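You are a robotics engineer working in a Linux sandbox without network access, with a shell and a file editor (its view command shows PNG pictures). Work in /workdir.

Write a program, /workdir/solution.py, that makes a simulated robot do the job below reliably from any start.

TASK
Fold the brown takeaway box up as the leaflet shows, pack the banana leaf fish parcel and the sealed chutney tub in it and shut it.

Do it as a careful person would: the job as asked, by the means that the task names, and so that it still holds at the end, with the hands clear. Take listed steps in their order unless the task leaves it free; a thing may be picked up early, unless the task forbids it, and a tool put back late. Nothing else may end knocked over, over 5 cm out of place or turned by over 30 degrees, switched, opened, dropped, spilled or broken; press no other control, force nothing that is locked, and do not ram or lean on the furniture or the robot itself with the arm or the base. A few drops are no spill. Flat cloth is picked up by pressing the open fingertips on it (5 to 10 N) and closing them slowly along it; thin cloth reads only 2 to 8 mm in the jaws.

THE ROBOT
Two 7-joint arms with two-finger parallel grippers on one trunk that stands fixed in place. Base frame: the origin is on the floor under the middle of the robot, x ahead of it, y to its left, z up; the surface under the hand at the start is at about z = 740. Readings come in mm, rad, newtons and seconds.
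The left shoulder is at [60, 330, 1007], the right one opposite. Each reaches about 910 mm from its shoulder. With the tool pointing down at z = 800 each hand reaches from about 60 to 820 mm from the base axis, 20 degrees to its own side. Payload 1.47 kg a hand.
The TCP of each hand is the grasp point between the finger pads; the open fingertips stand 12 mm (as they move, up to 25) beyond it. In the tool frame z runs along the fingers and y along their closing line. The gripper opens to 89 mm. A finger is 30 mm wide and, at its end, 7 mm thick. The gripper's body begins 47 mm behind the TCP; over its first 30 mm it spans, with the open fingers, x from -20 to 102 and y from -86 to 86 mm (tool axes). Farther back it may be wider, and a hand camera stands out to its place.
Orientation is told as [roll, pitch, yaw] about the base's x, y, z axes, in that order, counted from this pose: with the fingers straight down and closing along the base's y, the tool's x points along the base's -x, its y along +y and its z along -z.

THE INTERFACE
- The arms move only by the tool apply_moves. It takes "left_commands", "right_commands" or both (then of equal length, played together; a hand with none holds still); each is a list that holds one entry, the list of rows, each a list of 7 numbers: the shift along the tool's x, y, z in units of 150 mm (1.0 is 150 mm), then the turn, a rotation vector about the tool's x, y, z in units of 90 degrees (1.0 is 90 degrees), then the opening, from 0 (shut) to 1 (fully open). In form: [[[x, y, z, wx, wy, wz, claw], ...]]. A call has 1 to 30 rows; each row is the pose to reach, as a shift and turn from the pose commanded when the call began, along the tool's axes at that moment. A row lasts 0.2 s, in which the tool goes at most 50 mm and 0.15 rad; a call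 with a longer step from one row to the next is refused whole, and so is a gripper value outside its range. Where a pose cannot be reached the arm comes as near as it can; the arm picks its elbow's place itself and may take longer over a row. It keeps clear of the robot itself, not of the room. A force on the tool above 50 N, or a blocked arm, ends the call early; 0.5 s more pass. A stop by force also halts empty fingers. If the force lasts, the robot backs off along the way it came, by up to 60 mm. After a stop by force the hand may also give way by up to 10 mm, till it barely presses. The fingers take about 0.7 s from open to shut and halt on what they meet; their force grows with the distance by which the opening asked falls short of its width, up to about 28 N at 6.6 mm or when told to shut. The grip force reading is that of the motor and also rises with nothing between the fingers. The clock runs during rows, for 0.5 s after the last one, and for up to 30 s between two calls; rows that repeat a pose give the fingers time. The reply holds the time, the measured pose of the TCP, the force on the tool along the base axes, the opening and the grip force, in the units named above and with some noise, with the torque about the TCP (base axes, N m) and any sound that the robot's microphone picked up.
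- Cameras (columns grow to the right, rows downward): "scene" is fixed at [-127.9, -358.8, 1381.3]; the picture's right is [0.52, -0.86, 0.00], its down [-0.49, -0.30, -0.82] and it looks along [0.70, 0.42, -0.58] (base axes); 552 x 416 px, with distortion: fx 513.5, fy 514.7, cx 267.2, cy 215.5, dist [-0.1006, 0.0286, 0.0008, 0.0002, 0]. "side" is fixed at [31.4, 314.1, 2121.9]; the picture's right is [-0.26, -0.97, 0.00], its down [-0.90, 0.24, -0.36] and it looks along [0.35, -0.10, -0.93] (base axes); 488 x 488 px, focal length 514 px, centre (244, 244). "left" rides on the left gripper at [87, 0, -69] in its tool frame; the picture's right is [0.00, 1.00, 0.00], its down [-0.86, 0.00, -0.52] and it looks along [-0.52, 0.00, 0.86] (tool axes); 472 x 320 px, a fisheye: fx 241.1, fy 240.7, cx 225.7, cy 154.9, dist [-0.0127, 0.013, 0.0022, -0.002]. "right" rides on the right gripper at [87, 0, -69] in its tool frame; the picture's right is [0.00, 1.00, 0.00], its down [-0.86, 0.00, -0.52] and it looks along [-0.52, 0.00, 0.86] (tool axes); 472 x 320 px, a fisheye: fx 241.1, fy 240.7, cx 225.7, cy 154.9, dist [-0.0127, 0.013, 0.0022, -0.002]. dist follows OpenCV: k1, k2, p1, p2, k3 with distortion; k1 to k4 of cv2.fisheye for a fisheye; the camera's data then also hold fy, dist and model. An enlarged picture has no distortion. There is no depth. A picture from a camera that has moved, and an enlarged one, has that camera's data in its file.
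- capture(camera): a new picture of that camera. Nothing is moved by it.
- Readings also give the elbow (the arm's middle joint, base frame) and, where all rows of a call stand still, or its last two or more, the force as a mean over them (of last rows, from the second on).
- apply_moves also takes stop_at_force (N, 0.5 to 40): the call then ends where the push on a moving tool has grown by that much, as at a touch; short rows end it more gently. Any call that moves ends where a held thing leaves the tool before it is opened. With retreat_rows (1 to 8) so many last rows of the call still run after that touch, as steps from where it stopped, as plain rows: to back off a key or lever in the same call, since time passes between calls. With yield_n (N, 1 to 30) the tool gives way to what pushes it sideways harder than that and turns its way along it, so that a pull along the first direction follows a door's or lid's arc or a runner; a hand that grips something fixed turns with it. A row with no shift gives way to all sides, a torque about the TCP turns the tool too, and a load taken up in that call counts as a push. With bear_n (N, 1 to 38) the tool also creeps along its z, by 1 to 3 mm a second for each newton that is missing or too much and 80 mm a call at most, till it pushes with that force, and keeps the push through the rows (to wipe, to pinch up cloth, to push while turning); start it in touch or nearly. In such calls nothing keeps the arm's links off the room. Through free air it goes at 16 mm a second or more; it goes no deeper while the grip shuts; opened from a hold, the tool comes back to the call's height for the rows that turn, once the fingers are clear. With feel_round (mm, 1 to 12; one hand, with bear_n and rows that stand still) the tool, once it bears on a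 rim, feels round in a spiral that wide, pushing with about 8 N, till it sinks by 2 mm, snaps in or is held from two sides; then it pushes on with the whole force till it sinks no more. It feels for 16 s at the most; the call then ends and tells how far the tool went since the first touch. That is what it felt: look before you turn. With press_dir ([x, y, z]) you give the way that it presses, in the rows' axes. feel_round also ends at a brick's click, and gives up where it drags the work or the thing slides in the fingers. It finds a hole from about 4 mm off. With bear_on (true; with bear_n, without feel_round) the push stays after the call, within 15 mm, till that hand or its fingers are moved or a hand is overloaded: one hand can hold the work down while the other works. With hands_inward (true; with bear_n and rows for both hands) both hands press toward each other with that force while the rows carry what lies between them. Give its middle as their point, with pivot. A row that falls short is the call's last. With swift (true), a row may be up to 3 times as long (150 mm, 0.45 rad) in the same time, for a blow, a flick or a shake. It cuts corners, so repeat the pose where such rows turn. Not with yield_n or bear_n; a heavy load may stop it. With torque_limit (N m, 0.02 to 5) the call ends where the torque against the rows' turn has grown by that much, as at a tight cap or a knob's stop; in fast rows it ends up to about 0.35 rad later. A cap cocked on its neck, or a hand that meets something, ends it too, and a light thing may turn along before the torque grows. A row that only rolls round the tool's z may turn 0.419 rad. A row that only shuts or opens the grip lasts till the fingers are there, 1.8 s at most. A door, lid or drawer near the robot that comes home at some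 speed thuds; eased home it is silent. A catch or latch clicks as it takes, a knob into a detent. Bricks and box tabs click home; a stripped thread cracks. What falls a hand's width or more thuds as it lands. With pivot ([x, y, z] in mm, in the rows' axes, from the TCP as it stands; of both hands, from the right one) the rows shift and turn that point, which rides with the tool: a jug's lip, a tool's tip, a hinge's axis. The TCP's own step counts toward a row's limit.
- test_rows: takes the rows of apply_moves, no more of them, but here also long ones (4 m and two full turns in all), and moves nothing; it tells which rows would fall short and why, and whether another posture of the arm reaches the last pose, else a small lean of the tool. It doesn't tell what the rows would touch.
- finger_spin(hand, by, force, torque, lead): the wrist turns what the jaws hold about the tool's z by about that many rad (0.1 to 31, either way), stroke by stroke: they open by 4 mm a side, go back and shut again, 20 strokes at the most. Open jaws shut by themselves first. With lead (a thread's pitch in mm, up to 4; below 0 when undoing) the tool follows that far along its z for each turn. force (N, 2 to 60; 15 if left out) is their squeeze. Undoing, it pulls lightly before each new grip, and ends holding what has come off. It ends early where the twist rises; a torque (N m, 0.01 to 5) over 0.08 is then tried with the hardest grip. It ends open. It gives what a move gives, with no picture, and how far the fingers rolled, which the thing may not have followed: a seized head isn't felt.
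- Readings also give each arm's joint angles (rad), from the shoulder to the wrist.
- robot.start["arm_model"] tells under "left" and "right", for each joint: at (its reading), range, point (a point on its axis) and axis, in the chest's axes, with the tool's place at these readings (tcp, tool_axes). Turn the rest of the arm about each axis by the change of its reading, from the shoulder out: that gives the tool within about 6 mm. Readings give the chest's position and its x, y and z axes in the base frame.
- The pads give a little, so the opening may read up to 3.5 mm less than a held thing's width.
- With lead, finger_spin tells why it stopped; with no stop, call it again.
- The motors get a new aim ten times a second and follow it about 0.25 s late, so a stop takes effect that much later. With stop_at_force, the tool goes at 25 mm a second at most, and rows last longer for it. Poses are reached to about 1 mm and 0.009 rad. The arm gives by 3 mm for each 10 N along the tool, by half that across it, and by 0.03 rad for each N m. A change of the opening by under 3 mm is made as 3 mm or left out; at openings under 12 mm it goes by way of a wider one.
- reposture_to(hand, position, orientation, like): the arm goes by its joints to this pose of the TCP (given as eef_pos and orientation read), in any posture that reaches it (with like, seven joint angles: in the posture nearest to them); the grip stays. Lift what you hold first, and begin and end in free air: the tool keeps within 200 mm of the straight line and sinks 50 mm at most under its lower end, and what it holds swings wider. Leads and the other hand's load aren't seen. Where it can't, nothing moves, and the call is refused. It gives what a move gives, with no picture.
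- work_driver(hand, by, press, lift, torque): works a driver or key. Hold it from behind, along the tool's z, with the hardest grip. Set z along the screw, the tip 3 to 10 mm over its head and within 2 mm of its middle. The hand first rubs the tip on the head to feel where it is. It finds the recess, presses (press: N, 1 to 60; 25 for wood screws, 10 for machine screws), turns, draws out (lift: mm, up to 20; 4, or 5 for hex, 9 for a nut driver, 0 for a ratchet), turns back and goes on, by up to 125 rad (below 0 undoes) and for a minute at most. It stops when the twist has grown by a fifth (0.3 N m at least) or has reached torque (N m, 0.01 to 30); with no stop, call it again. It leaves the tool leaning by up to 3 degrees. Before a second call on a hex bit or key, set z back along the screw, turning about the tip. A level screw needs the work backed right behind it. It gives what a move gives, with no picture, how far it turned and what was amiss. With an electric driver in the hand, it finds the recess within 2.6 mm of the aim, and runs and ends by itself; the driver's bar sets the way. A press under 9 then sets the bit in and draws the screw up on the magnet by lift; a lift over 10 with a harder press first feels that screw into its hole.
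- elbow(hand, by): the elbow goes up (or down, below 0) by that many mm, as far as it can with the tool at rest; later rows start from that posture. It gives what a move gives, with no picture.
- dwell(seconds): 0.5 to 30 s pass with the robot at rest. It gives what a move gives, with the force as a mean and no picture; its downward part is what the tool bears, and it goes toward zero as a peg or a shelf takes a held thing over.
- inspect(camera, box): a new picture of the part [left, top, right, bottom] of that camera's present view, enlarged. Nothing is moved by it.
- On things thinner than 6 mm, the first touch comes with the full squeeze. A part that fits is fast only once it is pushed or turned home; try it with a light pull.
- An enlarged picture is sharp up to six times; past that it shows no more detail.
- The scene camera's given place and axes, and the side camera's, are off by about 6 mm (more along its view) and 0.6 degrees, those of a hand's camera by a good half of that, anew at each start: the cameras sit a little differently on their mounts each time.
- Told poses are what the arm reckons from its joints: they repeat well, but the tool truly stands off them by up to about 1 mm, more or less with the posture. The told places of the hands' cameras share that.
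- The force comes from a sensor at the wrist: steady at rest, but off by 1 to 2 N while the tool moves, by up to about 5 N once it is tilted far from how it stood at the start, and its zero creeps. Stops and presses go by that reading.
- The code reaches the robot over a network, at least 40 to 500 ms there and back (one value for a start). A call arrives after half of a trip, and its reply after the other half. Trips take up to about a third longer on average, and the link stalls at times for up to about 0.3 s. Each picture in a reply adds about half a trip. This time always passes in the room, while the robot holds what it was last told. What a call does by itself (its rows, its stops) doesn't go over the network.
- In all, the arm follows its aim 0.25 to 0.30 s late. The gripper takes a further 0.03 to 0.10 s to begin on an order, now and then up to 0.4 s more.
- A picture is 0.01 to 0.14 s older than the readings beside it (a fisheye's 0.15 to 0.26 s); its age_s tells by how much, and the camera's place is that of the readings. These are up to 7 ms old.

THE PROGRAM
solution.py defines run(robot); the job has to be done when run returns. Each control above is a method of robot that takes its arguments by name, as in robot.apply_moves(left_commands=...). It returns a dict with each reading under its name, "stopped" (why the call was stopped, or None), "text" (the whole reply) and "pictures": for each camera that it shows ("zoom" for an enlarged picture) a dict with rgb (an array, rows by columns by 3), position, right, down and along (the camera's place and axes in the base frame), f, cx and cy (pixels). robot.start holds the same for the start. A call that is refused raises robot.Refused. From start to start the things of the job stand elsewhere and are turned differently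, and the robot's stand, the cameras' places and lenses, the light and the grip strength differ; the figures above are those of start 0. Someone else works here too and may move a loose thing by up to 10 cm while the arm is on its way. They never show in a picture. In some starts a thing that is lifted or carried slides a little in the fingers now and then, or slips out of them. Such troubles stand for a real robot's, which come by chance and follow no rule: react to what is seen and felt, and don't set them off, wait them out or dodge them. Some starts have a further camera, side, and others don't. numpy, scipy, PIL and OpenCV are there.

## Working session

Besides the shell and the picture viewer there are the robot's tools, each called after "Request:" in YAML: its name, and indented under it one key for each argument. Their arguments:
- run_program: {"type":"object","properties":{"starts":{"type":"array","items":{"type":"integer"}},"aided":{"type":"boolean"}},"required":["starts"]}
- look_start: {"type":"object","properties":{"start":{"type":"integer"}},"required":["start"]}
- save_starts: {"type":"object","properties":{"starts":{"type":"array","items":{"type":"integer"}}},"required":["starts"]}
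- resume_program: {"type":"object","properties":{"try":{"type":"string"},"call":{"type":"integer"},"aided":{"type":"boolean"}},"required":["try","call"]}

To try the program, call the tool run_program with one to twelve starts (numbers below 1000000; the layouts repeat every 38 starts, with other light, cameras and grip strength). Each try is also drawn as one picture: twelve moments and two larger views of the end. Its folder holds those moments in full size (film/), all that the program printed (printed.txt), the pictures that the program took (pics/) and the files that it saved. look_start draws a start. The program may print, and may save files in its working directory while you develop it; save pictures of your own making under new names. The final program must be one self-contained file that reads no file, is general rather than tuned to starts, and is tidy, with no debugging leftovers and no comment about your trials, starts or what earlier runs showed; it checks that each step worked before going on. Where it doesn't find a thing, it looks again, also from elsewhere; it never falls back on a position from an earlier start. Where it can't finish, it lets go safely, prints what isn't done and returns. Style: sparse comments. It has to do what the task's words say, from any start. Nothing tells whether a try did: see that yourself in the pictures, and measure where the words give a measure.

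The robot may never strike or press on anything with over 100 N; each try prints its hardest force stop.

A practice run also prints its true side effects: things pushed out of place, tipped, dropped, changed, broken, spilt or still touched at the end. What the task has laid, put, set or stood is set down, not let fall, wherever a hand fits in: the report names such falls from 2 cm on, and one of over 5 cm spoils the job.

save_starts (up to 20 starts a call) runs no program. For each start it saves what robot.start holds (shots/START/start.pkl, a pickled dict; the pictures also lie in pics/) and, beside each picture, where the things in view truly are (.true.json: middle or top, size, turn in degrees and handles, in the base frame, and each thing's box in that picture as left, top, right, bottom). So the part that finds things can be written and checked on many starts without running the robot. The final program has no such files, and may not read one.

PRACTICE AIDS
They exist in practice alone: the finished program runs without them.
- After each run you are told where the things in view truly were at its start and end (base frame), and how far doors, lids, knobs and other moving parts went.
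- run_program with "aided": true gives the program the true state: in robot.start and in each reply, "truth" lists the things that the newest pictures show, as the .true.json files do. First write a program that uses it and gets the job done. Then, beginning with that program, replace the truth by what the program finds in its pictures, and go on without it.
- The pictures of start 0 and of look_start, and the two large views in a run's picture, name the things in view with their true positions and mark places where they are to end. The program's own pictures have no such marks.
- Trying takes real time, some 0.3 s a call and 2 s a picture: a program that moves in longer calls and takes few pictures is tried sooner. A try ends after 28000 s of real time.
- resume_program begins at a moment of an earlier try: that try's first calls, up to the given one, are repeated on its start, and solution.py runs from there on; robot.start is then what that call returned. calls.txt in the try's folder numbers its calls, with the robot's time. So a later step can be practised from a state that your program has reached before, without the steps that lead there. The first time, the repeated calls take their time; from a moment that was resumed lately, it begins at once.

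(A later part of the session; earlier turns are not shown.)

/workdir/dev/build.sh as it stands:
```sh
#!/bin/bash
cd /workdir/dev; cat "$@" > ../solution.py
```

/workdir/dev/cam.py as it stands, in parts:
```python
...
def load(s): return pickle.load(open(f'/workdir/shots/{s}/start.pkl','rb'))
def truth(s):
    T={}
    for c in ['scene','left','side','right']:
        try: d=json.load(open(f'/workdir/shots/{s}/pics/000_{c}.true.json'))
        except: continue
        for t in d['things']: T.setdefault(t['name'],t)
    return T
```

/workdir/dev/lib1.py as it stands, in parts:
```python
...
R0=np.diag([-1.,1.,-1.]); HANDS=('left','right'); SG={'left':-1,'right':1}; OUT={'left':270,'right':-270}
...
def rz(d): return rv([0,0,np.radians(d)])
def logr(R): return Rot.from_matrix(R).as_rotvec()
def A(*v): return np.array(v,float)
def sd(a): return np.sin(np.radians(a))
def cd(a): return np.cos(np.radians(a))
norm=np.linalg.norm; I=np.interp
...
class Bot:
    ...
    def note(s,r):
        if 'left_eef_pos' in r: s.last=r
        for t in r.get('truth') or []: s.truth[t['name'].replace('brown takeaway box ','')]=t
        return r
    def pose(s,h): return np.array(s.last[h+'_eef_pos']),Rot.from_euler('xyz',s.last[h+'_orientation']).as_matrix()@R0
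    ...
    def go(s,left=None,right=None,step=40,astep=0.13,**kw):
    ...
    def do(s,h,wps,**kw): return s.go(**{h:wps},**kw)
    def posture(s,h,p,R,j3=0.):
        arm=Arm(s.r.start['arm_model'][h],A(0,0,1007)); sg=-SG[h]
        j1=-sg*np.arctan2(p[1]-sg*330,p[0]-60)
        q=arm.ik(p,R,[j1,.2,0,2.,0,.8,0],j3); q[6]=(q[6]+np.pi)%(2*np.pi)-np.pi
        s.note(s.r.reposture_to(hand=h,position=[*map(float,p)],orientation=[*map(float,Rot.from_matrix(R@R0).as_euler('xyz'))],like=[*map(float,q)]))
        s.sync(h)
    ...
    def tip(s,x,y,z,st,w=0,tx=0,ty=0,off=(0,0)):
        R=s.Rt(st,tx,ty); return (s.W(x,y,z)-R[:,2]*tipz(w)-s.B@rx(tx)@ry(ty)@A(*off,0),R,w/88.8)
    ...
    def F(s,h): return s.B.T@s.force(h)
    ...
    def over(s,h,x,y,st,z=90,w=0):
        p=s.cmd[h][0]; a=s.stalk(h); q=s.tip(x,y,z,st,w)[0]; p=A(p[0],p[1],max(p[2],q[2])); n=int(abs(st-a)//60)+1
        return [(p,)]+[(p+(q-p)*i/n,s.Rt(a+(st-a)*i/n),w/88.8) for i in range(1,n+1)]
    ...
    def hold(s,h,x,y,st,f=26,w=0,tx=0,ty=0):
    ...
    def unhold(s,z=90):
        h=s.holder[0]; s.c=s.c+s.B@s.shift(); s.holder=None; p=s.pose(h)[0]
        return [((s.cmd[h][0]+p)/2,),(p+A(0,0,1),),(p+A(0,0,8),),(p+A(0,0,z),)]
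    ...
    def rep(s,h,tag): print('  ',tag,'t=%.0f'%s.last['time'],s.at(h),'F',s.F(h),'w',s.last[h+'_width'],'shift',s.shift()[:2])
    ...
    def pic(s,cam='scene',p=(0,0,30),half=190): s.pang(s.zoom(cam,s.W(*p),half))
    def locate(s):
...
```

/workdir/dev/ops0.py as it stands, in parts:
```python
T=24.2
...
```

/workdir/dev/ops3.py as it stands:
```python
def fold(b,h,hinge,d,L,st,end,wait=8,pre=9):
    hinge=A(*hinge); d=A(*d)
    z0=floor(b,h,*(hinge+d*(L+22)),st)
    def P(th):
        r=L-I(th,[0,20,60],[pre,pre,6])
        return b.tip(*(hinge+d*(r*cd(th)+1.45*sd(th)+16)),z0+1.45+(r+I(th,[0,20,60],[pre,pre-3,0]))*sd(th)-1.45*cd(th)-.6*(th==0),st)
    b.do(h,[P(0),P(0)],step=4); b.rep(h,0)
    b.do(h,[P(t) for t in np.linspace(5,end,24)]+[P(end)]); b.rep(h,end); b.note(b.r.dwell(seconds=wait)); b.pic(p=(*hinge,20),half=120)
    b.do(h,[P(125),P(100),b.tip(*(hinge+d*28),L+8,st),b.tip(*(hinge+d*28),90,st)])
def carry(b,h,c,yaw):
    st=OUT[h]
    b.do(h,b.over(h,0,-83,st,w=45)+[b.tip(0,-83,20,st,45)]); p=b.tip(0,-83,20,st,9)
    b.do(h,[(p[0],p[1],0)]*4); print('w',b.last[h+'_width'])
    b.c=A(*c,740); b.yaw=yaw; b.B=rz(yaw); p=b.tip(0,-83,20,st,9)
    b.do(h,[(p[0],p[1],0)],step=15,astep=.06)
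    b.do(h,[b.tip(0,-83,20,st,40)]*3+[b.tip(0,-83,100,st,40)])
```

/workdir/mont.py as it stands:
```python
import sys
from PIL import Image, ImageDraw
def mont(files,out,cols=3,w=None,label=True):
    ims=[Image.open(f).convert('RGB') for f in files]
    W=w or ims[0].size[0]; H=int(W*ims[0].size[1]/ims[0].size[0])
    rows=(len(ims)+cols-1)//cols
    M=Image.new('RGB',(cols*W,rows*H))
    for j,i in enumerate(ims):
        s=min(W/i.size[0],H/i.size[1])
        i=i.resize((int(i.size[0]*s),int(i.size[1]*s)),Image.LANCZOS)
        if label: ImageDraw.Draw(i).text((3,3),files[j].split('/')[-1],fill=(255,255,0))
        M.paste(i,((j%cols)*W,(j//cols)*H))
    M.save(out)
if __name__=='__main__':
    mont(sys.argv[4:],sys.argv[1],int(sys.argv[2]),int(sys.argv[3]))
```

Request:
resume_program:
  try: "044_start28"
  call: 254
  aided: true

```text
start 28: the program crashed; ended at 586 s after 37 calls; force stops 0; side effects: fish box lid is still touched; picture: runs/046_start28/film.png
truly, at the start (base frame, mm): brown takeaway box middle [394.0, 131.0, 741.0], turned -92.0 degrees; banana leaf fish parcel middle [328.0, -192.0, 758.0], turned 137.0 degrees; brown takeaway box inside top [396.0, 131.0, 743.0], turned -92.0 degrees; sealed chutney tub middle [393.0, -122.0, 760.0], turned 137.0 degrees; small steel tray middle [352.0, -166.0, 746.0], turned 137.0 degrees; brown takeaway box back wall middle [506.0, 127.0, 741.0], turned to -0.0 degrees (shut 90.0, open 0.0); brown takeaway box right back ear middle [501.0, 4.0, 741.0], turned to 0.0 degrees (shut 90.0, open 0.0); brown takeaway box right side middle [390.0, 7.0, 741.0], turned to 0.0 degrees (shut 90.0, open 0.0); brown takeaway box left side middle [398.0, 255.0, 741.0], turned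 to 0.0 degrees (shut 90.0, open 0.0); brown takeaway box left back ear middle [509.0, 251.0, 741.0], turned to 0.0 degrees (shut 90.0, open 0.0); brown takeaway box front wall middle [282.0, 135.0, 741.0], turned to -0.0 degrees (shut 90.0, open 0.0); brown takeaway box left front ear middle [286.0, 259.0, 741.0], turned to -0.0 degrees (shut 90.0, open 0.0); brown takeaway box lid middle [612.0, 124.0, 741.0], turned to 0.0 degrees (shut 90.0, open 0.0); brown takeaway box wall top middle [254.0, 136.0, 741.0], turned to -0.0 degrees (shut 90.0, open 0.0); brown takeaway box right front ear middle [277.0, 11.0, 741.0], turned to -0.0 degrees (shut 90.0, open 0.0); brown takeaway box right lid wing middle [612.0, 10.0, 741.0], turned to 0.0 degrees (shut 90.0, open 0.0)
truly, at the end (base frame, mm): brown takeaway box middle [323.0, 102.0, 741.0], turned -88.0 degrees; banana leaf fish parcel middle [321.0, 134.0, 757.0], turned -178.0 degrees; brown takeaway box inside top [325.0, 102.0, 743.0], turned -88.0 degrees; sealed chutney tub middle [324.0, 50.0, 759.0], turned 177.0 degrees; brown takeaway box lid middle [334.0, 102.0, 812.0], turned to 79.3 degrees (shut 90.0, open 0.0); brown takeaway box lid flap middle [248.0, 99.0, 813.0], turned to 85.5 degrees (shut 90.0, open 0.0); brown takeaway box wall top middle [239.0, 99.0, 791.0], turned to 91.8 degrees (shut 90.0, open 0.0); brown takeaway box inner wall middle [243.0, 99.0, 767.0], turned to 87.4 degrees (shut 90.0, open 0.0); brown takeaway box front wall middle [236.0, 99.0, 767.0], turned to 89.3 degrees (shut 90.0, open 0.0); brown takeaway box left lid wing middle [322.0, 197.0, 794.0], turned to 88.5 degrees (shut 90.0, open 0.0); brown takeaway box right lid wing middle [329.0, 8.0, 794.0], turned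 to 90.1 degrees (shut 90.0, open 0.0); brown takeaway box left side middle [319.0, 201.0, 767.0], turned to 89.5 degrees (shut 90.0, open 0.0); brown takeaway box right side middle [327.0, 3.0, 767.0], turned to 89.7 degrees (shut 90.0, open 0.0); brown takeaway box back wall middle [411.0, 105.0, 767.0], turned to 86.0 degrees (shut 90.0, open 0.0); brown takeaway box left back ear middle [404.0, 176.0, 767.0], turned to 89.3 degrees (shut 90.0, open 0.0); brown takeaway box right back ear middle [409.0, 34.0, 767.0], turned to 89.3 degrees (shut 90.0, open 0.0)
truly, parts that move: brown takeaway box back wall turns from 90 (shut) to 0 (open) degrees: -0 at the start, -0 to 90.5 on the way, 86 at the end; brown takeaway box right back ear turns from 90 (shut) to 0 (open) degrees: 0 at the start, 0 to 90 on the way, 89.3 at the end; brown takeaway box right side turns from 90 (shut) to 0 (open) degrees: 0 at the start, 0 to 89.7 on the way, 89.7 at the end; brown takeaway box left side turns from 90 (shut) to 0 (open) degrees: 0 at the start, 0 to 89.6 on the way, 89.5 at the end; brown takeaway box left back ear turns from 90 (shut) to 0 (open) degrees: 0 at the start, 0 to 90 on the way, 89.3 at the end; brown takeaway box front wall turns from 90 (shut) to 0 (open) degrees: -0 at the start, -0 to 89.5 on the way, 89.3 at the end; brown takeaway box left front ear turns from 90 (shut) to 0 (open) degrees: -0 at the start, -0 to -0 on the way, -0 at the end; brown takeaway box lid turns from 90 (shut) to 0 (open) degrees: 0 at the start, -1.8 to 79.3 on the way, 79.3 at the end
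    326,104,741 y-88 t0 BW=38 IW=92 L=-1 LBE=85 LF=91 LLW=88 RBE=85 RFE=89 RLW=90 RS=89 WT=86
banana leaf fish parcel [295.9  -6.9   9. ] -314.7183580016555
   ask 54 53.5 0.0 [-0.1  0.3 -0.3]
   ask 45 48.6 8.7 [-0.2  0.3  0.8]
   load [0.4, 0.0, -1.1] 48.6 8.7
   down t=543 [-32.5  -0.2   8.7] F [-0.3  0.3 -1.7] w 48.6 shift [0. 0.]
sealed chutney tub [227.9  60.2   9. ] -314.7183580016555
   ask 54 54.2 0.0 [ 0.   0.5 -0.2]
   ask 46 50.4 17.7 [-0.1  0.6  0. ]
   load [0.5, -0.2, -0.6] 50.4 18.0
   down t=562 [51.5 -0.4  9.3] F [ 0.   0.4 -0.7] w 50.4 shift [0. 0.]
   27 t=574 [ -9.8  40.6 177. ] F [-0.2  1.1  0.2] w 0.0 shift [0. 0.]
    326,104,741 y-88 t0 BW=90 FW=89 IW=93 L=25 LF=91 LLW=88 LS=89 RBE=90 RFE=89 RLW=90 RS=89 WT=87
   45 t=579 [ -9.5   4.8 151.7] F [-0.9  1.4 -0.1] w 0.0 shift [0. 0.]
    324,104,741 y-88 t0 BW=90 FW=89 IW=92 L=43 LBE=90 LF=90 LLW=88 LS=89 RFE=89 RLW=90 RS=89 WT=86
   60 t=581 [ -9.1 -17.4 122.8] F [-0.1  0.5  0.3] w 0.0 shift [0. 0.]
    324,104,741 y-88 t0 BW=90 FW=89 IW=92 L=58 LBE=90 LF=90 LLW=88 LS=89 RFE=89 RLW=90 RS=89 WT=86
   70 t=583 [ -8.9 -28.3 100.6] F [-0.5  1.   0.2] w 0.0 shift [0. 0.]
    324,104,741 y-88 t0 BW=90 FW=89 IW=92 L=69 LBE=90 LF=90 LLW=88 LS=89 RFE=89 RLW=90 RS=89 WT=86
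   76 t=584 [ -9.1 -32.   88.7] F [-1.5  2.5  3.5] w 0.0 shift [0. 0.]
    324,104,741 y-88 t0 BW=90 FW=89 IW=92 L=74 LBE=90 LF=90 LLW=88 LS=89 RFE=89 RLW=90 RS=89 WT=86
   82 t=586 [ -6.6 -29.7  86.9] F [-8.2  2.3 30.1] w 0.0 shift [0. 0.]
    323,102,741 y-88 t0 BW=86 FW=89 IW=88 L=79 LBE=89 LF=85 LLW=88 LS=89 RFE=89 RLW=90 RS=89 WT=91
Traceback (most recent call last):
  File "solution.py", line 236, in run
    assert norm(b.F(h))<20
           ^^^^^^^^^^^^^^^
AssertionError
```

```bash
cd /workdir; python3 mont.py pics/a.png 2 800 $(ls runs/046_start28/pics/*zoom*.png | tail -4); cat runs/046_start28/calls.txt | tail -22
```

```text
270 555.7 s dwell
271 559.2 s apply_moves
272 561.5 s apply_moves
273 563.5 s apply_moves
274 565.2 s apply_moves
275 567.0 s apply_moves
276 568.3 s apply_moves
277 571.4 s apply_moves
278 573.6 s apply_moves
279 573.8 s capture
280 574.0 s inspect
281 576.9 s apply_moves
282 578.8 s apply_moves
283 579.2 s inspect
284 581.1 s apply_moves
285 581.3 s inspect
286 582.9 s apply_moves
287 583.0 s inspect
288 584.2 s apply_moves
289 584.4 s inspect
290 585.6 s apply_moves
291 585.8 s inspect
```

View /workdir/pics/a.png

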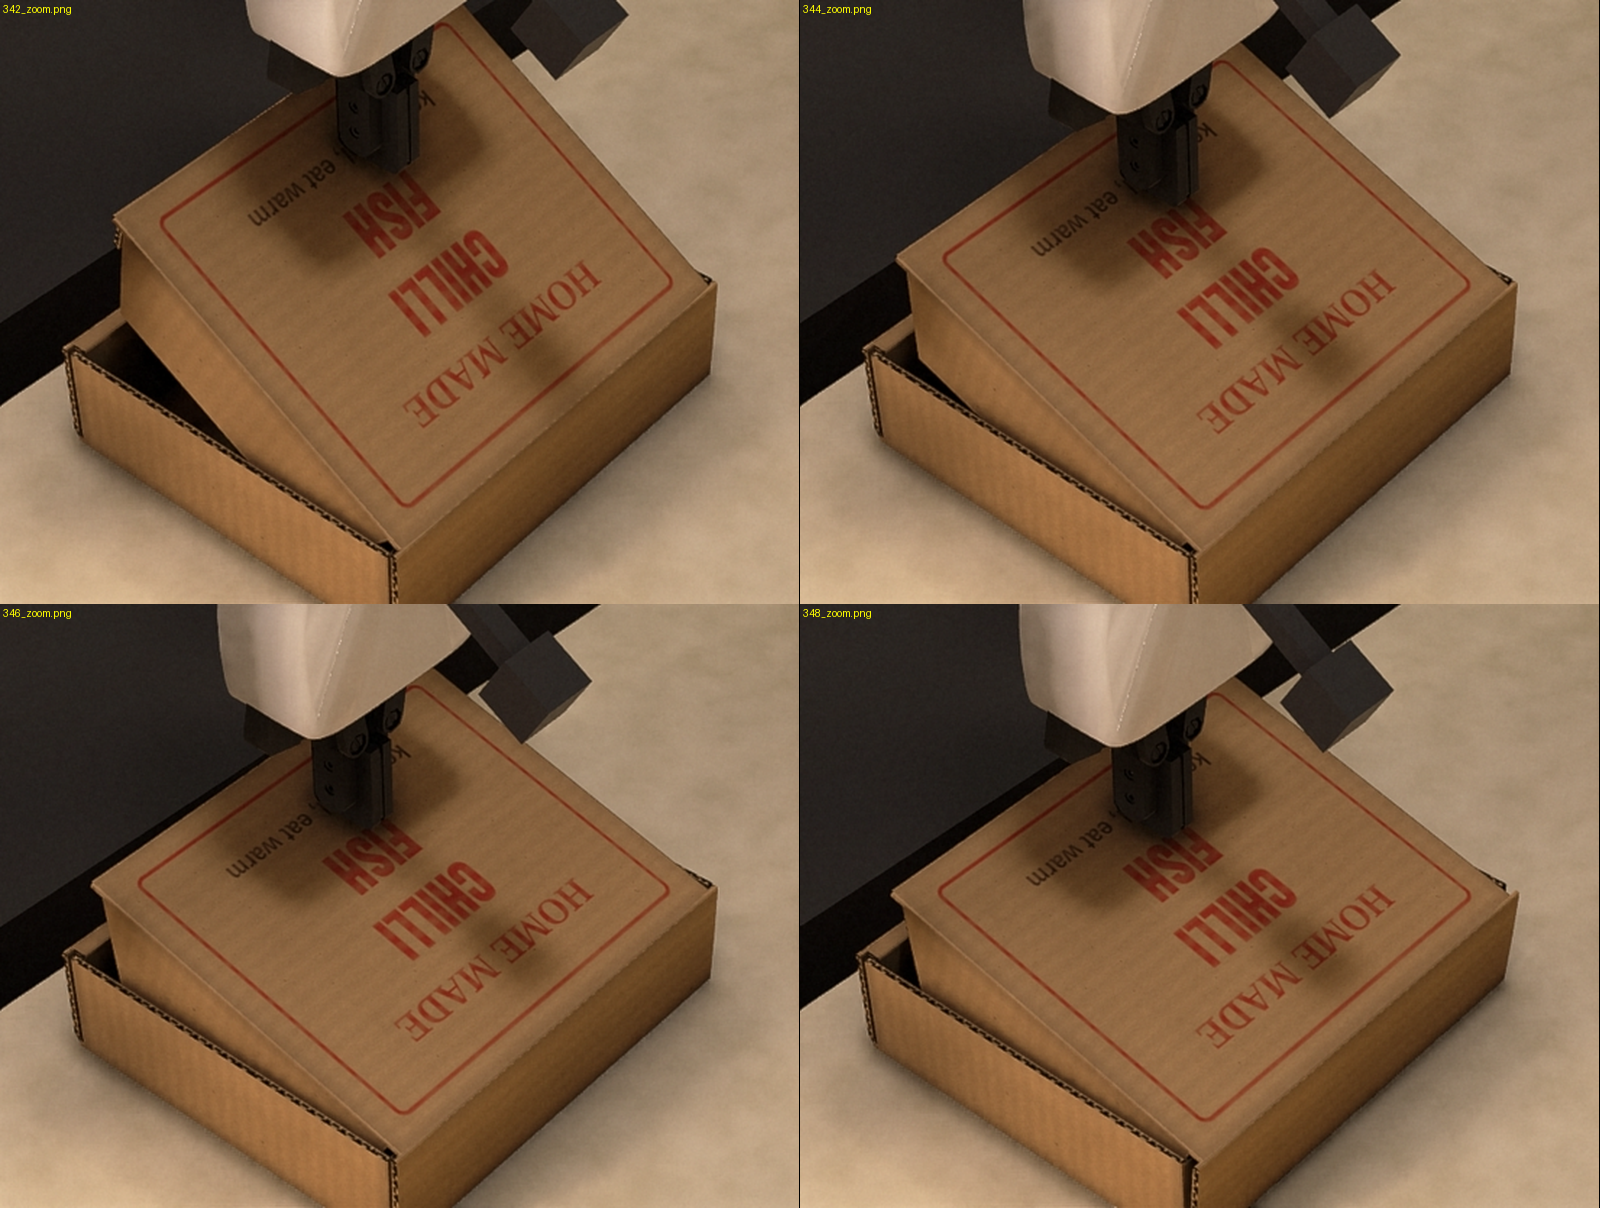

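```bash
cd /workdir/dev
cat > e24.py <<'E'
def run(robot):
    b=Bot(robot); b.locate(); g='right'; h='left'; X=-10; st=180
    def Q(d,r=140): return b.tip(X,86.6-r*sd(d)+1.45*cd(d)+16,51.45+r*cd(d)+1.45*sd(d),st)
    b.do(g,[b.tip(150,-105,80,-270,0,ty=40),b.tip(68,-100,68,-270,0,ty=40),b.tip(68,-82,68,-270,0,ty=40)],step=20); b.rep(g,'in'); b.pic(p=(60,-60,60),half=80)
    for seg in ((72,74,76),(78,)):
        b.do(h,[Q(d) for d in seg],step=4); b.rep(h,seg[-1]); b.rep(g,'in'); b.pic(p=(60,-60,60),half=80)
        assert norm(b.F(h))<15
    b.do(g,[b.tip(68,-100,68,-270,0,ty=40),b.tip(170,-105,90,-270,0,ty=40)],step=20)
    for seg in ((80,82),(85,87),(89,),(90,),(91.5,)):
        r=b.do(h,[Q(d) for d in seg]+[Q(seg[-1])]*2,step=3); b.rep(h,seg[-1]); b.pic(p=(0,0,50),half=160)
        if norm(b.F(h))>15: break
    b.note(b.r.dwell(seconds=8))
    b.do(h,[b.tip(X,-37,60,st),b.tip(X,-37,70,st)],step=3); b.pic(p=(0,0,50),half=160)
    b.do(h,[b.tip(X,-37,150,st)]); b.pic(p=(0,0,50),half=160)
    b.note(b.r.dwell(seconds=3)); b.pic(p=(0,0,50),half=160)
E
./build.sh lib1.py ops2.py ops3.py e24.py
```

```text
(no output)
```

Request:
resume_program:
  try: "046_start28"
  call: 287
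  aided: true

```text
start 28: the program ran to its end; ended at 620 s after 26 calls; force stops 0; side effects: fish box lid is still touched; picture: runs/047_start28/film.png
truly, at the start (base frame, mm): brown takeaway box middle [394.0, 131.0, 741.0], turned -92.0 degrees; banana leaf fish parcel middle [328.0, -192.0, 758.0], turned 137.0 degrees; brown takeaway box inside top [396.0, 131.0, 743.0], turned -92.0 degrees; sealed chutney tub middle [393.0, -122.0, 760.0], turned 137.0 degrees; small steel tray middle [352.0, -166.0, 746.0], turned 137.0 degrees; brown takeaway box back wall middle [506.0, 127.0, 741.0], turned to -0.0 degrees (shut 90.0, open 0.0); brown takeaway box right back ear middle [501.0, 4.0, 741.0], turned to 0.0 degrees (shut 90.0, open 0.0); brown takeaway box right side middle [390.0, 7.0, 741.0], turned to 0.0 degrees (shut 90.0, open 0.0); brown takeaway box left side middle [398.0, 255.0, 741.0], turned to 0.0 degrees (shut 90.0, open 0.0); brown takeaway box left back ear middle [509.0, 251.0, 741.0], turned to 0.0 degrees (shut 90.0, open 0.0); brown takeaway box front wall middle [282.0, 135.0, 741.0], turned to -0.0 degrees (shut 90.0, open 0.0); brown takeaway box left front ear middle [286.0, 259.0, 741.0], turned to -0.0 degrees (shut 90.0, open 0.0); brown takeaway box lid middle [612.0, 124.0, 741.0], turned to 0.0 degrees (shut 90.0, open 0.0); brown takeaway box wall top middle [254.0, 136.0, 741.0], turned to -0.0 degrees (shut 90.0, open 0.0); brown takeaway box right front ear middle [277.0, 11.0, 741.0], turned to -0.0 degrees (shut 90.0, open 0.0); brown takeaway box right lid wing middle [612.0, 10.0, 741.0], turned to 0.0 degrees (shut 90.0, open 0.0)
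truly, at the end (base frame, mm): brown takeaway box middle [329.0, 107.0, 741.0], turned -85.0 degrees; banana leaf fish parcel middle [325.0, 138.0, 757.0], turned -175.0 degrees; sealed chutney tub middle [333.0, 55.0, 759.0], turned -175.0 degrees; brown takeaway box lid flap middle [280.0, 102.0, 872.0], turned to 91.3 degrees (shut 90.0, open 0.0); brown takeaway box lid middle [357.0, 109.0, 840.0], turned to 61.1 degrees (shut 90.0, open 0.0); brown takeaway box wall top middle [246.0, 99.0, 792.0], turned to 86.8 degrees (shut 90.0, open 0.0); brown takeaway box left lid wing middle [334.0, 202.0, 826.0], turned to 88.6 degrees (shut 90.0, open 0.0); brown takeaway box right front ear middle [252.0, 29.0, 767.0], turned to 89.6 degrees (shut 90.0, open 0.0); brown takeaway box right lid wing middle [352.0, 14.0, 826.0], turned to 90.2 degrees (shut 90.0, open 0.0); brown takeaway box inner wall middle [249.0, 99.0, 767.0], turned to 92.4 degrees (shut 90.0, open 0.0); brown takeaway box front wall middle [242.0, 98.0, 767.0], turned to 89.4 degrees (shut 90.0, open 0.0); brown takeaway box right side middle [338.0, 8.0, 767.0], turned to 89.6 degrees (shut 90.0, open 0.0); brown takeaway box left side middle [319.0, 205.0, 767.0], turned to 89.5 degrees (shut 90.0, open 0.0); small steel tray middle [352.0, -166.0, 746.0], turned 137.0 degrees; brown takeaway box back wall middle [418.0, 115.0, 766.0], turned to 82.1 degrees (shut 90.0, open 0.0); brown takeaway box left back ear middle [405.0, 185.0, 767.0], turned to 89.1 degrees (shut 90.0, open 0.0)
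truly, parts that move: brown takeaway box back wall turns from 90 (shut) to 0 (open) degrees: -0 at the start, -0 to 90.5 on the way, 82.1 at the end; brown takeaway box right back ear turns from 90 (shut) to 0 (open) degrees: 0 at the start, 0 to 90 on the way, 89.4 at the end; brown takeaway box right side turns from 90 (shut) to 0 (open) degrees: 0 at the start, 0 to 89.7 on the way, 89.6 at the end; brown takeaway box left side turns from 90 (shut) to 0 (open) degrees: 0 at the start, 0 to 89.6 on the way, 89.5 at the end; brown takeaway box left back ear turns from 90 (shut) to 0 (open) degrees: 0 at the start, 0 to 90 on the way, 89.1 at the end; brown takeaway box front wall turns from 90 (shut) to 0 (open) degrees: -0 at the start, -0 to 89.5 on the way, 89.4 at the end; brown takeaway box left front ear turns from 90 (shut) to 0 (open) degrees: -0 at the start, -0 to -0 on the way, -0 at the end; brown takeaway box lid turns from 90 (shut) to 0 (open) degrees: 0 at the start, -1.8 to 91.9 on the way, 61.1 at the end
    324,104,741 y-88 t0 BW=90 FW=89 IW=92 L=69 LBE=90 LF=90 LLW=88 LS=89 RBE=90 RLW=90 RS=89 WT=86
   in t=586 [ 68.6 -82.1  68.2] F [ 1.  -1.2  0.2] w 0.0 shift [0. 0.]
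    327,106,741 y-86 t0 BW=90 FW=89 IW=92 L=69 LBE=89 LF=102 LLW=88 LS=89 RFE=89 RLW=90 RS=89 WT=86
   76 t=589 [ -9.9 -32.9  86.8] F [-0.2  0.9  1. ] w 0.0 shift [0. 0.]
   in t=589 [ 68.7 -81.8  68.3] F [ 0.5 -1.1 -0.2] w 0.0 shift [0. 0.]
    327,106,741 y-85 t0 BW=90 FW=89 IW=92 L=75 LBE=90 LF=99 LLW=88 LS=89 RFE=89 RLW=90 RS=89 WT=86
   78 t=590 [ -9.5 -34.3  81.8] F [0.7 0.8 1.1] w 0.0 shift [0. 0.]
   in t=590 [ 68.7 -81.8  68.4] F [ 0.2 -0.8 -0.1] w 0.0 shift [0. 0.]
    328,107,741 y-85 t0 BW=90 FW=89 IW=92 L=77 LBE=90 LF=97 LLW=88 LS=89 RFE=89 RLW=90 RS=89 WT=86
   82 t=596 [ -9.6 -35.9  72.3] F [0.1 0.5 0. ] w 0.0 shift [0. 0.]
    329,107,741 y-85 t0 BW=90 FW=89 IW=92 L=82 LBE=89 LF=95 LLW=88 LS=89 RBE=89 RLW=90 RS=89 WT=86
   87 t=598 [ -8.9 -37.   60.2] F [0.2 0.4 0.4] w 0.0 shift [0. 0.]
    329,107,741 y-85 t0 BW=90 FW=89 IW=92 L=87 LBE=89 LF=92 LLW=88 LS=89 RBE=89 RLW=90 RS=89 WT=86
   89 t=600 [-10.  -37.6  55. ] F [-0.5  0.2 -0.2] w 0.0 shift [0. 0.]
    329,107,741 y-85 t0 BW=90 FW=89 IW=92 L=89 LBE=89 LF=91 LLW=88 LS=89 RBE=89 RLW=90 RS=89 WT=86
   90 t=601 [ -9.4 -37.3  53.2] F [-0.1  0.3  0.1] w 0.0 shift [0. 0.]
    329,107,741 y-85 t0 BW=90 FW=89 IW=92 L=89 LBE=89 LF=91 LLW=88 LS=89 RBE=89 RLW=90 RS=89 WT=86
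   91.5 t=603 [ -9.8 -37.2  49. ] F [-0.2  0.6  0.3] w 0.0 shift [0. 0.]
    329,107,741 y-85 t0 BW=90 FW=89 IW=92 L=91 LBE=89 LF=91 LLW=88 LS=89 RBE=89 RLW=90 RS=89 WT=86
    329,107,741 y-85 t0 BW=87 FW=89 IW=92 L=86 LBE=89 LF=91 LLW=88 LS=89 RBE=89 RLW=90 RS=89 WT=86
    329,107,741 y-85 t0 BW=82 FW=89 IW=92 L=61 LBE=89 LF=91 LLW=88 LS=89 RLW=90 RS=89 WT=86
    329,107,741 y-85 t0 BW=82 FW=89 IW=92 L=61 LBE=89 LF=91 LLW=88 LS=89 RLW=90 RS=89 WT=86
```

```bash
cd /workdir; sed -n '160,232p' runs/040_start28/calls.txt | tr '\n' ';'; cat runs/040_start28/printed.txt | cut -c1-150 | head -40
```

```text
160 313.7 s inspect;161 314.0 s capture;162 316.1 s apply_moves;163 319.2 s apply_moves;164 319.4 s capture;165 321.9 s reposture_to;166 323.6 s apply_moves;167 325.9 s apply_moves;168 327.9 s apply_moves;169 330.1 s apply_moves;170 330.3 s capture;171 333.1 s apply_moves;172 334.7 s reposture_to;173 336.0 s apply_moves;174 337.0 s apply_moves;175 338.7 s apply_moves;176 340.0 s apply_moves;177 342.7 s apply_moves;178 344.4 s apply_moves;179 350.1 s apply_moves;180 358.8 s dwell;181 358.9 s capture;182 359.2 s inspect;183 361.7 s apply_moves;184 363.6 s apply_moves;185 363.8 s capture;186 366.2 s apply_moves;187 368.3 s apply_moves;188 370.0 s apply_moves;189 371.5 s apply_moves;190 374.0 s apply_moves;191 375.7 s apply_moves;192 381.4 s apply_moves;193 390.1 s dwell;194 390.2 s inspect;195 392.0 s apply_moves;196 393.9 s apply_moves;197 394.1 s capture;198 397.9 s apply_moves;199 399.2 s apply_moves;200 400.6 s apply_moves;201 402.3 s apply_moves;202 403.8 s apply_moves;203 406.3 s apply_moves;204 408.2 s apply_moves;205 413.9 s apply_moves;206 422.6 s dwell;207 422.8 s inspect;208 424.6 s apply_moves;209 426.5 s apply_moves;210 426.7 s capture;211 426.9 s inspect;212 427.2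 s capture;213 431.0 s apply_moves;214 432.4 s apply_moves;215 433.7 s apply_moves;216 435.4 s apply_moves;217 436.7 s apply_moves;218 439.2 s apply_moves;219 441.1 s apply_moves;220 446.8 s apply_moves;221 455.5 s dwell;222 455.6 s capture;223 455.9 s inspect;224 458.5 s apply_moves;225 460.4 s apply_moves;226 460.5 s capture;227 464.3 s apply_moves;228 467.5 s apply_moves;229 469.0 s apply_moves;230 471.5 s apply_moves;231 473.2 s apply_moves;232 475.5 s apply_moves;    325,103,742 y-89 t0 FW=89 IW=91 LBE=83 LF=91 LLW=88 LS=89 RBE=84 RS=89 WT=87
hold left [-1.2  0.3] [-0.8 -1.5 24.8]
   z0 -0.3 [ 0.7 -0.6  1.8]
   0 t=441 [152.  232.3  -0.1] F [15.2 -3.4  6. ] w 0.0 shift [-1.2  0.4]
   157 t=447 [ 79.3 232.1  19.2] F [0.9 1.1 3.4] w 0.0 shift [-1.7  0.5]
    326,104,742 y-88 t0 IW=91 LBE=83 LF=91 LLW=88 LS=89 RBE=83 RLW=151 RS=89 WT=87
    326,104,742 y-88 t0 IW=91 LBE=83 LF=91 LLW=88 LS=89 RBE=83 RLW=90 RS=89 WT=87
w 9.4
   z0 0.5 [-1.3 -1.1  4.3]
   0 t=473 [-31.7 312.4   1.3] F [-0.4  5.6 -0.6] w 0.0 shift [0. 0.]
   10 t=476 [-31.  309.4  37. ] F [-0.4  4.2 -0.9] w 0.0 shift [0. 0.]
    323,104,742 y-88 t0 BW=5 FW=90 IW=92 L=5 LBE=83 LF=91 LLW=88 LS=89 RBE=83 RLW=90 RS=89 WT=88
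   30 t=478 [-30.5 284.1 104.5] F [-0.2  4.  -0.3] w 0.0 shift [0. 0.]
    324,104,742 y-88 t0 BW=16 FW=90 IW=92 L=16 LBE=83 LF=91 LLW=88 LS=89 RBE=83 RLW=90 RS=89 WT=88
   60 t=480 [-30.1 209.6 163.3] F [-0.7  2.1  0.6] w 0.0 shift [0. 0.]
    326,105,742 y-88 t0 BW=11 FW=89 IW=92 L=57 LBE=83 LF=91 LLW=88 LS=89 RBE=83 RLW=90 RS=89 WT=88
   90 t=482 [-30.5 103.5 185.7] F [-0.3  0.4 -0.7] w 0.0 shift [0. 0.]
    326,105,742 y-88 t0 FW=89 IW=92 L=21 LBE=83 LF=90 LLW=88 LS=89 RBE=83 RLW=90 RS=89 WT=88
   16 t=484 [-30.3  65.7 186.6] F [ 0.   0.8 -0.5] w 0.0 shift [0. 0.]
    326,105,742 y-88 t0 FW=89 IW=92 L=21 LBE=83 LF=90 LLW=88 LS=89 RBE=83 RLW=90 RS=89 WT=88
```

```bash
cd /workdir/dev; cat > ops4.py <<'E'
def swing(b,h):
    st=0
    b.do(h,b.over(h,-94.4,215,st,110,36))
    def P(th,w,back=0,g=None):
        y,z=108.4,15; t=I(th,[0,88],[-35,45])
        p,R,k=b.tip(-94.4,86.6+y*cd(th)-z*sd(th),1.45+y*sd(th)+z*cd(th),st,w,tx=t)
        return (p-R[:,2]*back,R,k if g is None else g)
    b.do(h,[P(0,36,70),P(0,36)],step=20); b.do(h,[P(0,3,g=0)]*4); b.rep(h,0)
    b.do(h,[P(t,3,g=0) for t in (10,20,30,40,50,60,70,80,88)],step=10,astep=.08); b.rep(h,88)
    b.note(b.r.dwell(seconds=8))
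    b.do(h,[P(t,3,g=0) for t in (80,70,60,50,42)],step=10,astep=.08); b.rep(h,42)
    b.do(h,[P(42,36)]*3+[P(42,36,60),b.tip(-94,120,220,0,36)])
def pack(b,h,name,X,Y,w0,ws):
    t=b.truth[name]; c=A(*t['centre'][:2],749); yaw=t['yaw']
    st=yaw-b.yaw
    st=min((st+180*k for k in range(-4,3)),key=lambda a:abs(a+230))
    q=b.B.T@(c-b.c); print(name,q,st)
    b.do(h,b.over(h,q[0],q[1],st,70,w0))
    b.do(h,[b.tip(q[0],q[1],q[2],st,w0)]*2,step=20); p=b.tip(*q,st,52)
    for w in ws:
        r=b.do(h,[(p[0],p[1],w/88.8)]*3); print('   ask',w,r[h+'_width'],r[h+'_grip_force'],b.F(h))
    b.do(h,[(p[0]+A(0,0,k),) for k in (2,6,13,23,35,47,57,63,66)]); r=b.note(b.r.dwell(seconds=.5)); print('   load',r[h+'_ft_force'],r[h+'_width'],r[h+'_grip_force'])
    g=b.grip[h]; s2=-270
    b.do(h,[(a[0],a[1] if len(a)>1 else None,g) for a in b.over(h,X,Y,s2,75,52)],step=15)
    p=b.tip(X,Y,8,s2,52)
    b.do(h,[(p[0],p[1],g)]*2,step=10); b.rep(h,'down')
    b.do(h,[(p[0],p[1],64/88.8)]*3+[(p[0]+A(0,0,80),)])
E
cat > e25.py <<'E'
def run(robot):
    b=Bot(robot); b.locate()
    b.do('left',b.over('left',-15,362,180))
    b.do('right',b.over('right',25,175,-270))
    b.hold('right',25,175,-270)
    fold(b,'left',(-15,299.3),(0,1),41.2,180,100,pre=12,wait=4)
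    b.go(right=b.unhold()); b.locate()
    b.go(left=b.over('left',-55,232,270),right=b.over('right',158,232,-270))
    b.hold('left',-55,232,270)
    fold(b,'right',(94.4,232),(1,0),41.8,-270,157,pre=13)
    b.go(left=b.unhold()); b.locate()
    g='right'; st=-270
    b.do(g,b.over(g,55,-83,st,w=40)+[b.tip(55,-83,20,st,40)]); p=b.tip(55,-83,20,st,9)
    b.do(g,[(p[0],p[1],0)]*4)
    swing(b,'left')
    b.c=A(400,110,740); b.yaw=-90; b.B=rz(-90); p=b.tip(55,-83,20,st,9)
    b.go(left=b.over('left',-10,290,180,200),right=[(p[0],p[1],0)],step=15)
    b.do(g,[b.tip(55,-83,20,st,30)]*3+[b.tip(55,-83,100,st,30)]); b.locate()
    pack(b,g,'banana leaf fish parcel',-32,10,76,(54,45))
    pack(b,g,'sealed chutney tub',52,10,76,(54,46))
    b.locate()
E
sed -i 's/b.do(h,\[P(125),P(100),/b.do(h,[P(end-30),P(end-55),/' ops3.py
./build.sh lib1.py ops2.py ops3.py ops4.py e25.py
```

```text
(no output)
```

Request:
resume_program:
  try: "040_start28"
  call: 197
  aided: true

```text
start 28: the program ran to its end; ended at 545 s after 59 calls; force stops 0; side effects: none; picture: runs/048_start28/film.png
truly, at the start (base frame, mm): brown takeaway box middle [394.0, 131.0, 741.0], turned -92.0 degrees; banana leaf fish parcel middle [328.0, -192.0, 758.0], turned 137.0 degrees; brown takeaway box inside top [396.0, 131.0, 743.0], turned -92.0 degrees; sealed chutney tub middle [393.0, -122.0, 760.0], turned 137.0 degrees; small steel tray middle [352.0, -166.0, 746.0], turned 137.0 degrees; brown takeaway box back wall middle [506.0, 127.0, 741.0], turned to -0.0 degrees (shut 90.0, open 0.0); brown takeaway box right back ear middle [501.0, 4.0, 741.0], turned to 0.0 degrees (shut 90.0, open 0.0); brown takeaway box right side middle [390.0, 7.0, 741.0],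 turned to 0.0 degrees (shut 90.0, open 0.0); brown takeaway box left side middle [398.0, 255.0, 741.0], turned to 0.0 degrees (shut 90.0, open 0.0); brown takeaway box left back ear middle [509.0, 251.0, 741.0], turned to 0.0 degrees (shut 90.0, open 0.0); brown takeaway box front wall middle [282.0, 135.0, 741.0], turned to -0.0 degrees (shut 90.0, open 0.0); brown takeaway box left front ear middle [286.0, 259.0, 741.0], turned to -0.0 degrees (shut 90.0, open 0.0); brown takeaway box lid middle [612.0, 124.0, 741.0], turned to 0.0 degrees (shut 90.0, open 0.0); brown takeaway box wall top middle [254.0, 136.0, 741.0], turned to -0.0 degrees (shut 90.0, open 0.0); brown takeaway box right front ear middle [277.0, 11.0, 741.0], turned to -0.0 degrees (shut 90.0, open 0.0); brown takeaway box right lid wing middle [612.0, 10.0, 741.0], turned to 0.0 degrees (shut 90.0, open 0.0)
truly, at the end (base frame, mm): brown takeaway box middle [400.0, 111.0, 741.0], turned -90.0 degrees; banana leaf fish parcel middle [410.0, 143.0, 757.0], turned 180.0 degrees; brown takeaway box inside top [402.0, 111.0, 743.0], turned -90.0 degrees; sealed chutney tub middle [410.0, 58.0, 759.0], turned 180.0 degrees; brown takeaway box lid flap middle [672.0, 111.0, 884.0], turned to 8.0 degrees (shut 90.0, open 0.0); brown takeaway box right side middle [400.0, 12.0, 767.0], turned to 89.7 degrees (shut 90.0, open 0.0); brown takeaway box right back ear middle [486.0, 40.0, 767.0], turned to 85.7 degrees (shut 90.0, open 0.0); brown takeaway box wall top middle [317.0, 111.0, 792.0], turned to 87.0 degrees (shut 90.0, open 0.0); brown takeaway box right front ear middle [317.0, 41.0, 767.0], turned to 89.6 degrees (shut 90.0, open 0.0); brown takeaway box inner wall middle [320.0, 111.0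, 767.0], turned to 92.1 degrees (shut 90.0, open 0.0); brown takeaway box front wall middle [313.0, 111.0, 767.0], turned to 89.4 degrees (shut 90.0, open 0.0); brown takeaway box back wall middle [506.0, 111.0, 757.0], turned to 38.4 degrees (shut 90.0, open 0.0); brown takeaway box left back ear middle [485.0, 182.0, 767.0], turned to 85.5 degrees (shut 90.0, open 0.0); brown takeaway box left side middle [400.0, 210.0, 767.0], turned to 89.6 degrees (shut 90.0, open 0.0); brown takeaway box lid middle [592.0, 111.0, 821.0], turned to -2.1 degrees (shut 90.0, open 0.0); brown takeaway box left front ear middle [317.0, 181.0, 767.0], turned to 89.6 degrees (shut 90.0, open 0.0)
truly, parts that move: brown takeaway box back wall turns from 90 (shut) to 0 (open) degrees: -0 at the start, -0.1 to 89.1 on the way, 38.4 at the end; brown takeaway box right back ear turns from 90 (shut) to 0 (open) degrees: 0 at the start, -48.3 to 142.5 on the way, 85.7 at the end; brown takeaway box right side turns from 90 (shut) to 0 (open) degrees: 0 at the start, 0 to 151.7 on the way, 89.7 at the end; brown takeaway box left side turns from 90 (shut) to 0 (open) degrees: 0 at the start, 0 to 150.7 on the way, 89.6 at the end; brown takeaway box left back ear turns from 90 (shut) to 0 (open) degrees: 0 at the start, -44.6 to 142 on the way, 85.5 at the end; brown takeaway box front wall turns from 90 (shut) to 0 (open) degrees: -0 at the start, -0 to 90.5 on the way, 89.4 at the end; brown takeaway box left front ear turns from 90 (shut) to 0 (open) degrees: -0 at the start, -44.7 to 145.7 on the way, 89.6 at the end; brown takeaway box lid turns from 90 (shut) to 0 (open) degrees: 0 at the start, -6.3 to 0.1 on the way, -2.1 at the end
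    329,106,742 y-90 t0 LBE=83 LLW=88 LS=89 RBE=84 RS=89 WT=87
hold right [-1.3 -0.1] [-1.5  1.3 24.5]
   z0 0.7 [-0.1  1.1  2.1]
   0 t=409 [-18.5 356.    4.4] F [-1.4 15.3 -1. ] w 0.0 shift [-0.1 -3. ]
   100 t=414 [-14.5 313.5  37.8] F [ 0.1  0.5 -0.9] w 0.0 shift [-0.2 -3.2]
    325,102,742 y-88 t0 IW=91 LBE=83 LF=8 LLW=88 LS=89 RBE=84 RFE=89 RS=89 WT=87
    325,102,741 y-88 t0 IW=91 LBE=83 LF=8 LLW=88 LS=89 RBE=84 RFE=89 RS=89 WT=87
hold left [-0.5  0.2] [-0.7 -1.8 24.8]
   z0 -0.3 [-0.7  0.7  1.8]
   0 t=436 [153.2 232.3  -0. ] F [15.3 -3.5  7.7] w 0.0 shift [-0.8  0. ]
   157 t=442 [ 80.6 232.1  18.5] F [1.5 1.4 2.7] w 0.0 shift [-1.4  0.2]
    325,103,742 y-88 t0 LBE=83 LF=8 LFE=89 LLW=88 LS=89 RBE=83 RFE=89 RLW=153 RS=89
    325,103,742 y-88 t0 LBE=83 LF=8 LFE=89 LLW=88 LS=89 RBE=83 RLW=91 RS=89 WT=87
   0 t=474 [-94.  195.2  16.5] F [-1.5  1.5 -0.2] w 2.8 shift [0. 0.]
   88 t=480 [-95.4  76.7 111. ] F [-1.5  3.1  0. ] w 3.1 shift [0. 0.]
   42 t=492 [-94.5 157.5  85.4] F [-1.2  1.6 -0.7] w 2.8 shift [0. 0.]
    400,111,741 y-90 t0 FW=89 IW=92 L=-2 LF=8 LFE=89 LLW=88 LS=89 RBE=85 RFE=89 RLW=90 RS=89 WT=87
banana leaf fish parcel [303. -72.   9.] -313.0
   ask 54 54.2 0.0 [-0.3  0.5 -0.2]
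   ask 45 48.6 8.8 [ 0.1  0.3 -0.3]
   load [0.6, 0.0, -1.5] 48.6 8.0
   down t=522 [-31.8   9.6   8.8] F [-0.3  0.5  2. ] w 48.6 shift [0. 0.]
sealed chutney tub [233.  -7.   9.] -313.0
   ask 54 54.2 0.0 [-0.1  0.3 -0.3]
   ask 46 50.4 17.8 [-0.1  0.3 -0.1]
   load [0.6, 0.1, -0.9] 50.4 17.9
   down t=543 [53.8  9.8  8.3] F [-0.1  1.2  1.2] w 50.4 shift [0. 0.]
    400,111,741 y-90 t0 BW=38 FW=89 IW=92 L=-2 LBE=85 LF=8 LFE=89 LS=89 RBE=85 RFE=89 RS=89 WT=87
```

```bash
cd /workdir; cat dev/fitk.py; ls runs/048_start28; python3 - <<'E'
import pickle
s=pickle.load(open('shots/28/start.pkl','rb'))
print([k for k in s]); print(s['text'][:1500])
print(s['arm_model']['left'])
E
```

```text
import sys; sys.path.insert(0,'/workdir/dev')
exec(open('/workdir/dev/lib0.py').read())
import cam
np.set_printoptions(precision=3)
st=cam.load(28); arms={h:Arm(st['arm_model'][h],A(0,0,1007)) for h in ('left','right')}
M=[];y=[]
for f in sys.argv[1:]:
  for l in open(f):
    h,q,dp,dr,F,Tq,mean=eval(l)
    if np.linalg.norm(F)<5: continue
    J=arms[h].fk(q)[2]; tau=J.T@np.r_[F,np.array(Tq)*1000]
    m=J*tau; w=np.r_[1,1,1,150,150,150]
    M.append(m*w[:,None]); y.append(-np.r_[dp,dr]*w)
M=np.array(M); y=np.array(y); print(len(M))
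from scipy.optimize import nnls
c=nnls(M.reshape(-1,7)*1e-6,y.ravel())[0]*1e-6
print('Nm/rad',1e-3/(c+1e-12))
for a,bb in list(zip(y,M@c))[::max(1,len(y)//14)]: print(a.round(1),bb.round(1))
calls.txt
film
film.png
pics
printed.txt
solution.py
['stopped', 'text', 'time', 'left_eef_pos', 'left_orientation', 'left_ft_force', 'left_wrist_torque', 'left_width', 'left_grip_force', 'left_joint angles', 'left_elbow', 'right_eef_pos', 'right_orientation', 'right_ft_force', 'right_wrist_torque', 'right_width', 'right_grip_force', 'right_joint angles', 'right_elbow', 'chest position', 'chest axes', 'pictures', 'arm_model']
time: 0.0
left_eef_pos: [433.9, 159.8, 1039.0]
left_orientation: [0.0, 0.0, 0.0]
left_ft_force: [0.0, 0.0, 0.0]
left_wrist_torque: [0.0, 0.0, 0.0]
left_width: 88.9
left_grip_force: 0.1
left_joint angles: [0.696, -0.237, -0.241, 2.075, -0.058, 1.297, -2.663]
left_elbow: [52.9, 352.1, 1304.1]
right_eef_pos: [442.5, -134.3, 1013.9]
right_orientation: [-0.002, 0.003, 0.0]
right_ft_force: [0.0, 0.0, 0.0]
right_wrist_torque: [0.0, 0.0, 0.0]
right_width: 88.9
right_grip_force: 0.2
right_joint angles: [0.939, -0.175, -0.435, 2.075, -0.077, 1.229, -2.604]
right_elbow: [75.2, -346.0, 1303.9]
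chest position: [0.1, 0.1, 1006.9]
chest axes: [[1.0, 0.0, 0.0], [0.0, 1.0, 0.0], [0.0, 0.0, 1.0]]
{'at': [0.69639, -0.23771, -0.24068, 2.07589, -0.05742, 1.2973, -2.66407], 'range': [[-3.05433, 3.05433], [-2.02458, 2.05949], [-3.05433, 3.05433], [-0.05236, 3.15905], [-3.05433, 3.05433], [-1.65806, 3.10669], [-3.05433, 3.05433]], 'point': [[60.0, 330.0, 0.0], [60.0, 330.0, 0.0], [7.1, 374.2, 284.8], [53.1, 352.1, 296.8], [366.6, 194.8, 278.7], [366.6, 194.8, 278.7], [434.0, 159.8, 181.7]], 'axis': [[0.0, 0.0, -1.0], [0.6414, 0.7672, 0.0], [0.1806, -0.151, -0.9719], [0.4452, 0.8937, -0.0561], [-0.8549, 0.4428, 0.2702], [0.4597, 0.8881, -0.0008], [0.0004, 0.0007, 1.0]], 'slides': [False, False, False, False, False, False, False], 'tcp': [434.0, 159.7, 31.9], 'tool_axes': [[-1.0, 0.0002, 0.0004], [0.0002, 1.0, -0.0007], [-0.0004, -0.0007, -1.0]]}
```

```bash
cd /workdir/dev; cat > e26.py <<'E'
def run(robot):
    b=Bot(robot); b.c=A(0,0,740); b.B=np.eye(3); log=open('k.txt','w')
    for pl,pr,yl,yr in (((330,370),(560,-100),180,-180),((520,350),(690,-150),90,-90)):
        T={'left':(A(*pl,764.2),rz(yl)@R0),'right':(A(*pr,764.2),rz(yr)@R0)}
        for h in HANDS: b.posture(h,T[h][0]+A(0,0,100),T[h][1])
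        def mv(d,n=5,step=3):
            b.go(**{h:[(T[h][0]+A(*d),T[h][1],0)]*n for h in HANDS},step=step)
            for h in HANDS:
                p,R=b.pose(h); q,Q=b.cmd[h]; r=b.last
                print(repr((h,r[h+'_joint angles'],(q-p).round(2).tolist(),logr(Q@R.T).round(4).tolist(),r[h+'_ft_force'],r[h+'_wrist_torque'],(p+R[:,2]*24.2-T[h][0]+A(0,0,24.2)).round(2).tolist(),d)),file=log)
        mv((0,0,10),step=30)
        for d in ((0,0,2),(0,0,0),(0,0,-2),(0,0,-5),(0,0,-10),(0,0,-14),(6,0,-14),(0,0,-14),(-6,0,-14),(0,0,-14),(0,6,-14),(0,0,-14),(0,-6,-14),(0,0,-14),(0,0,-7),(0,0,3)): mv(d)
        mv((0,0,100),1,40)
E
./build.sh lib1.py e26.py
```

```text
(no output)
```

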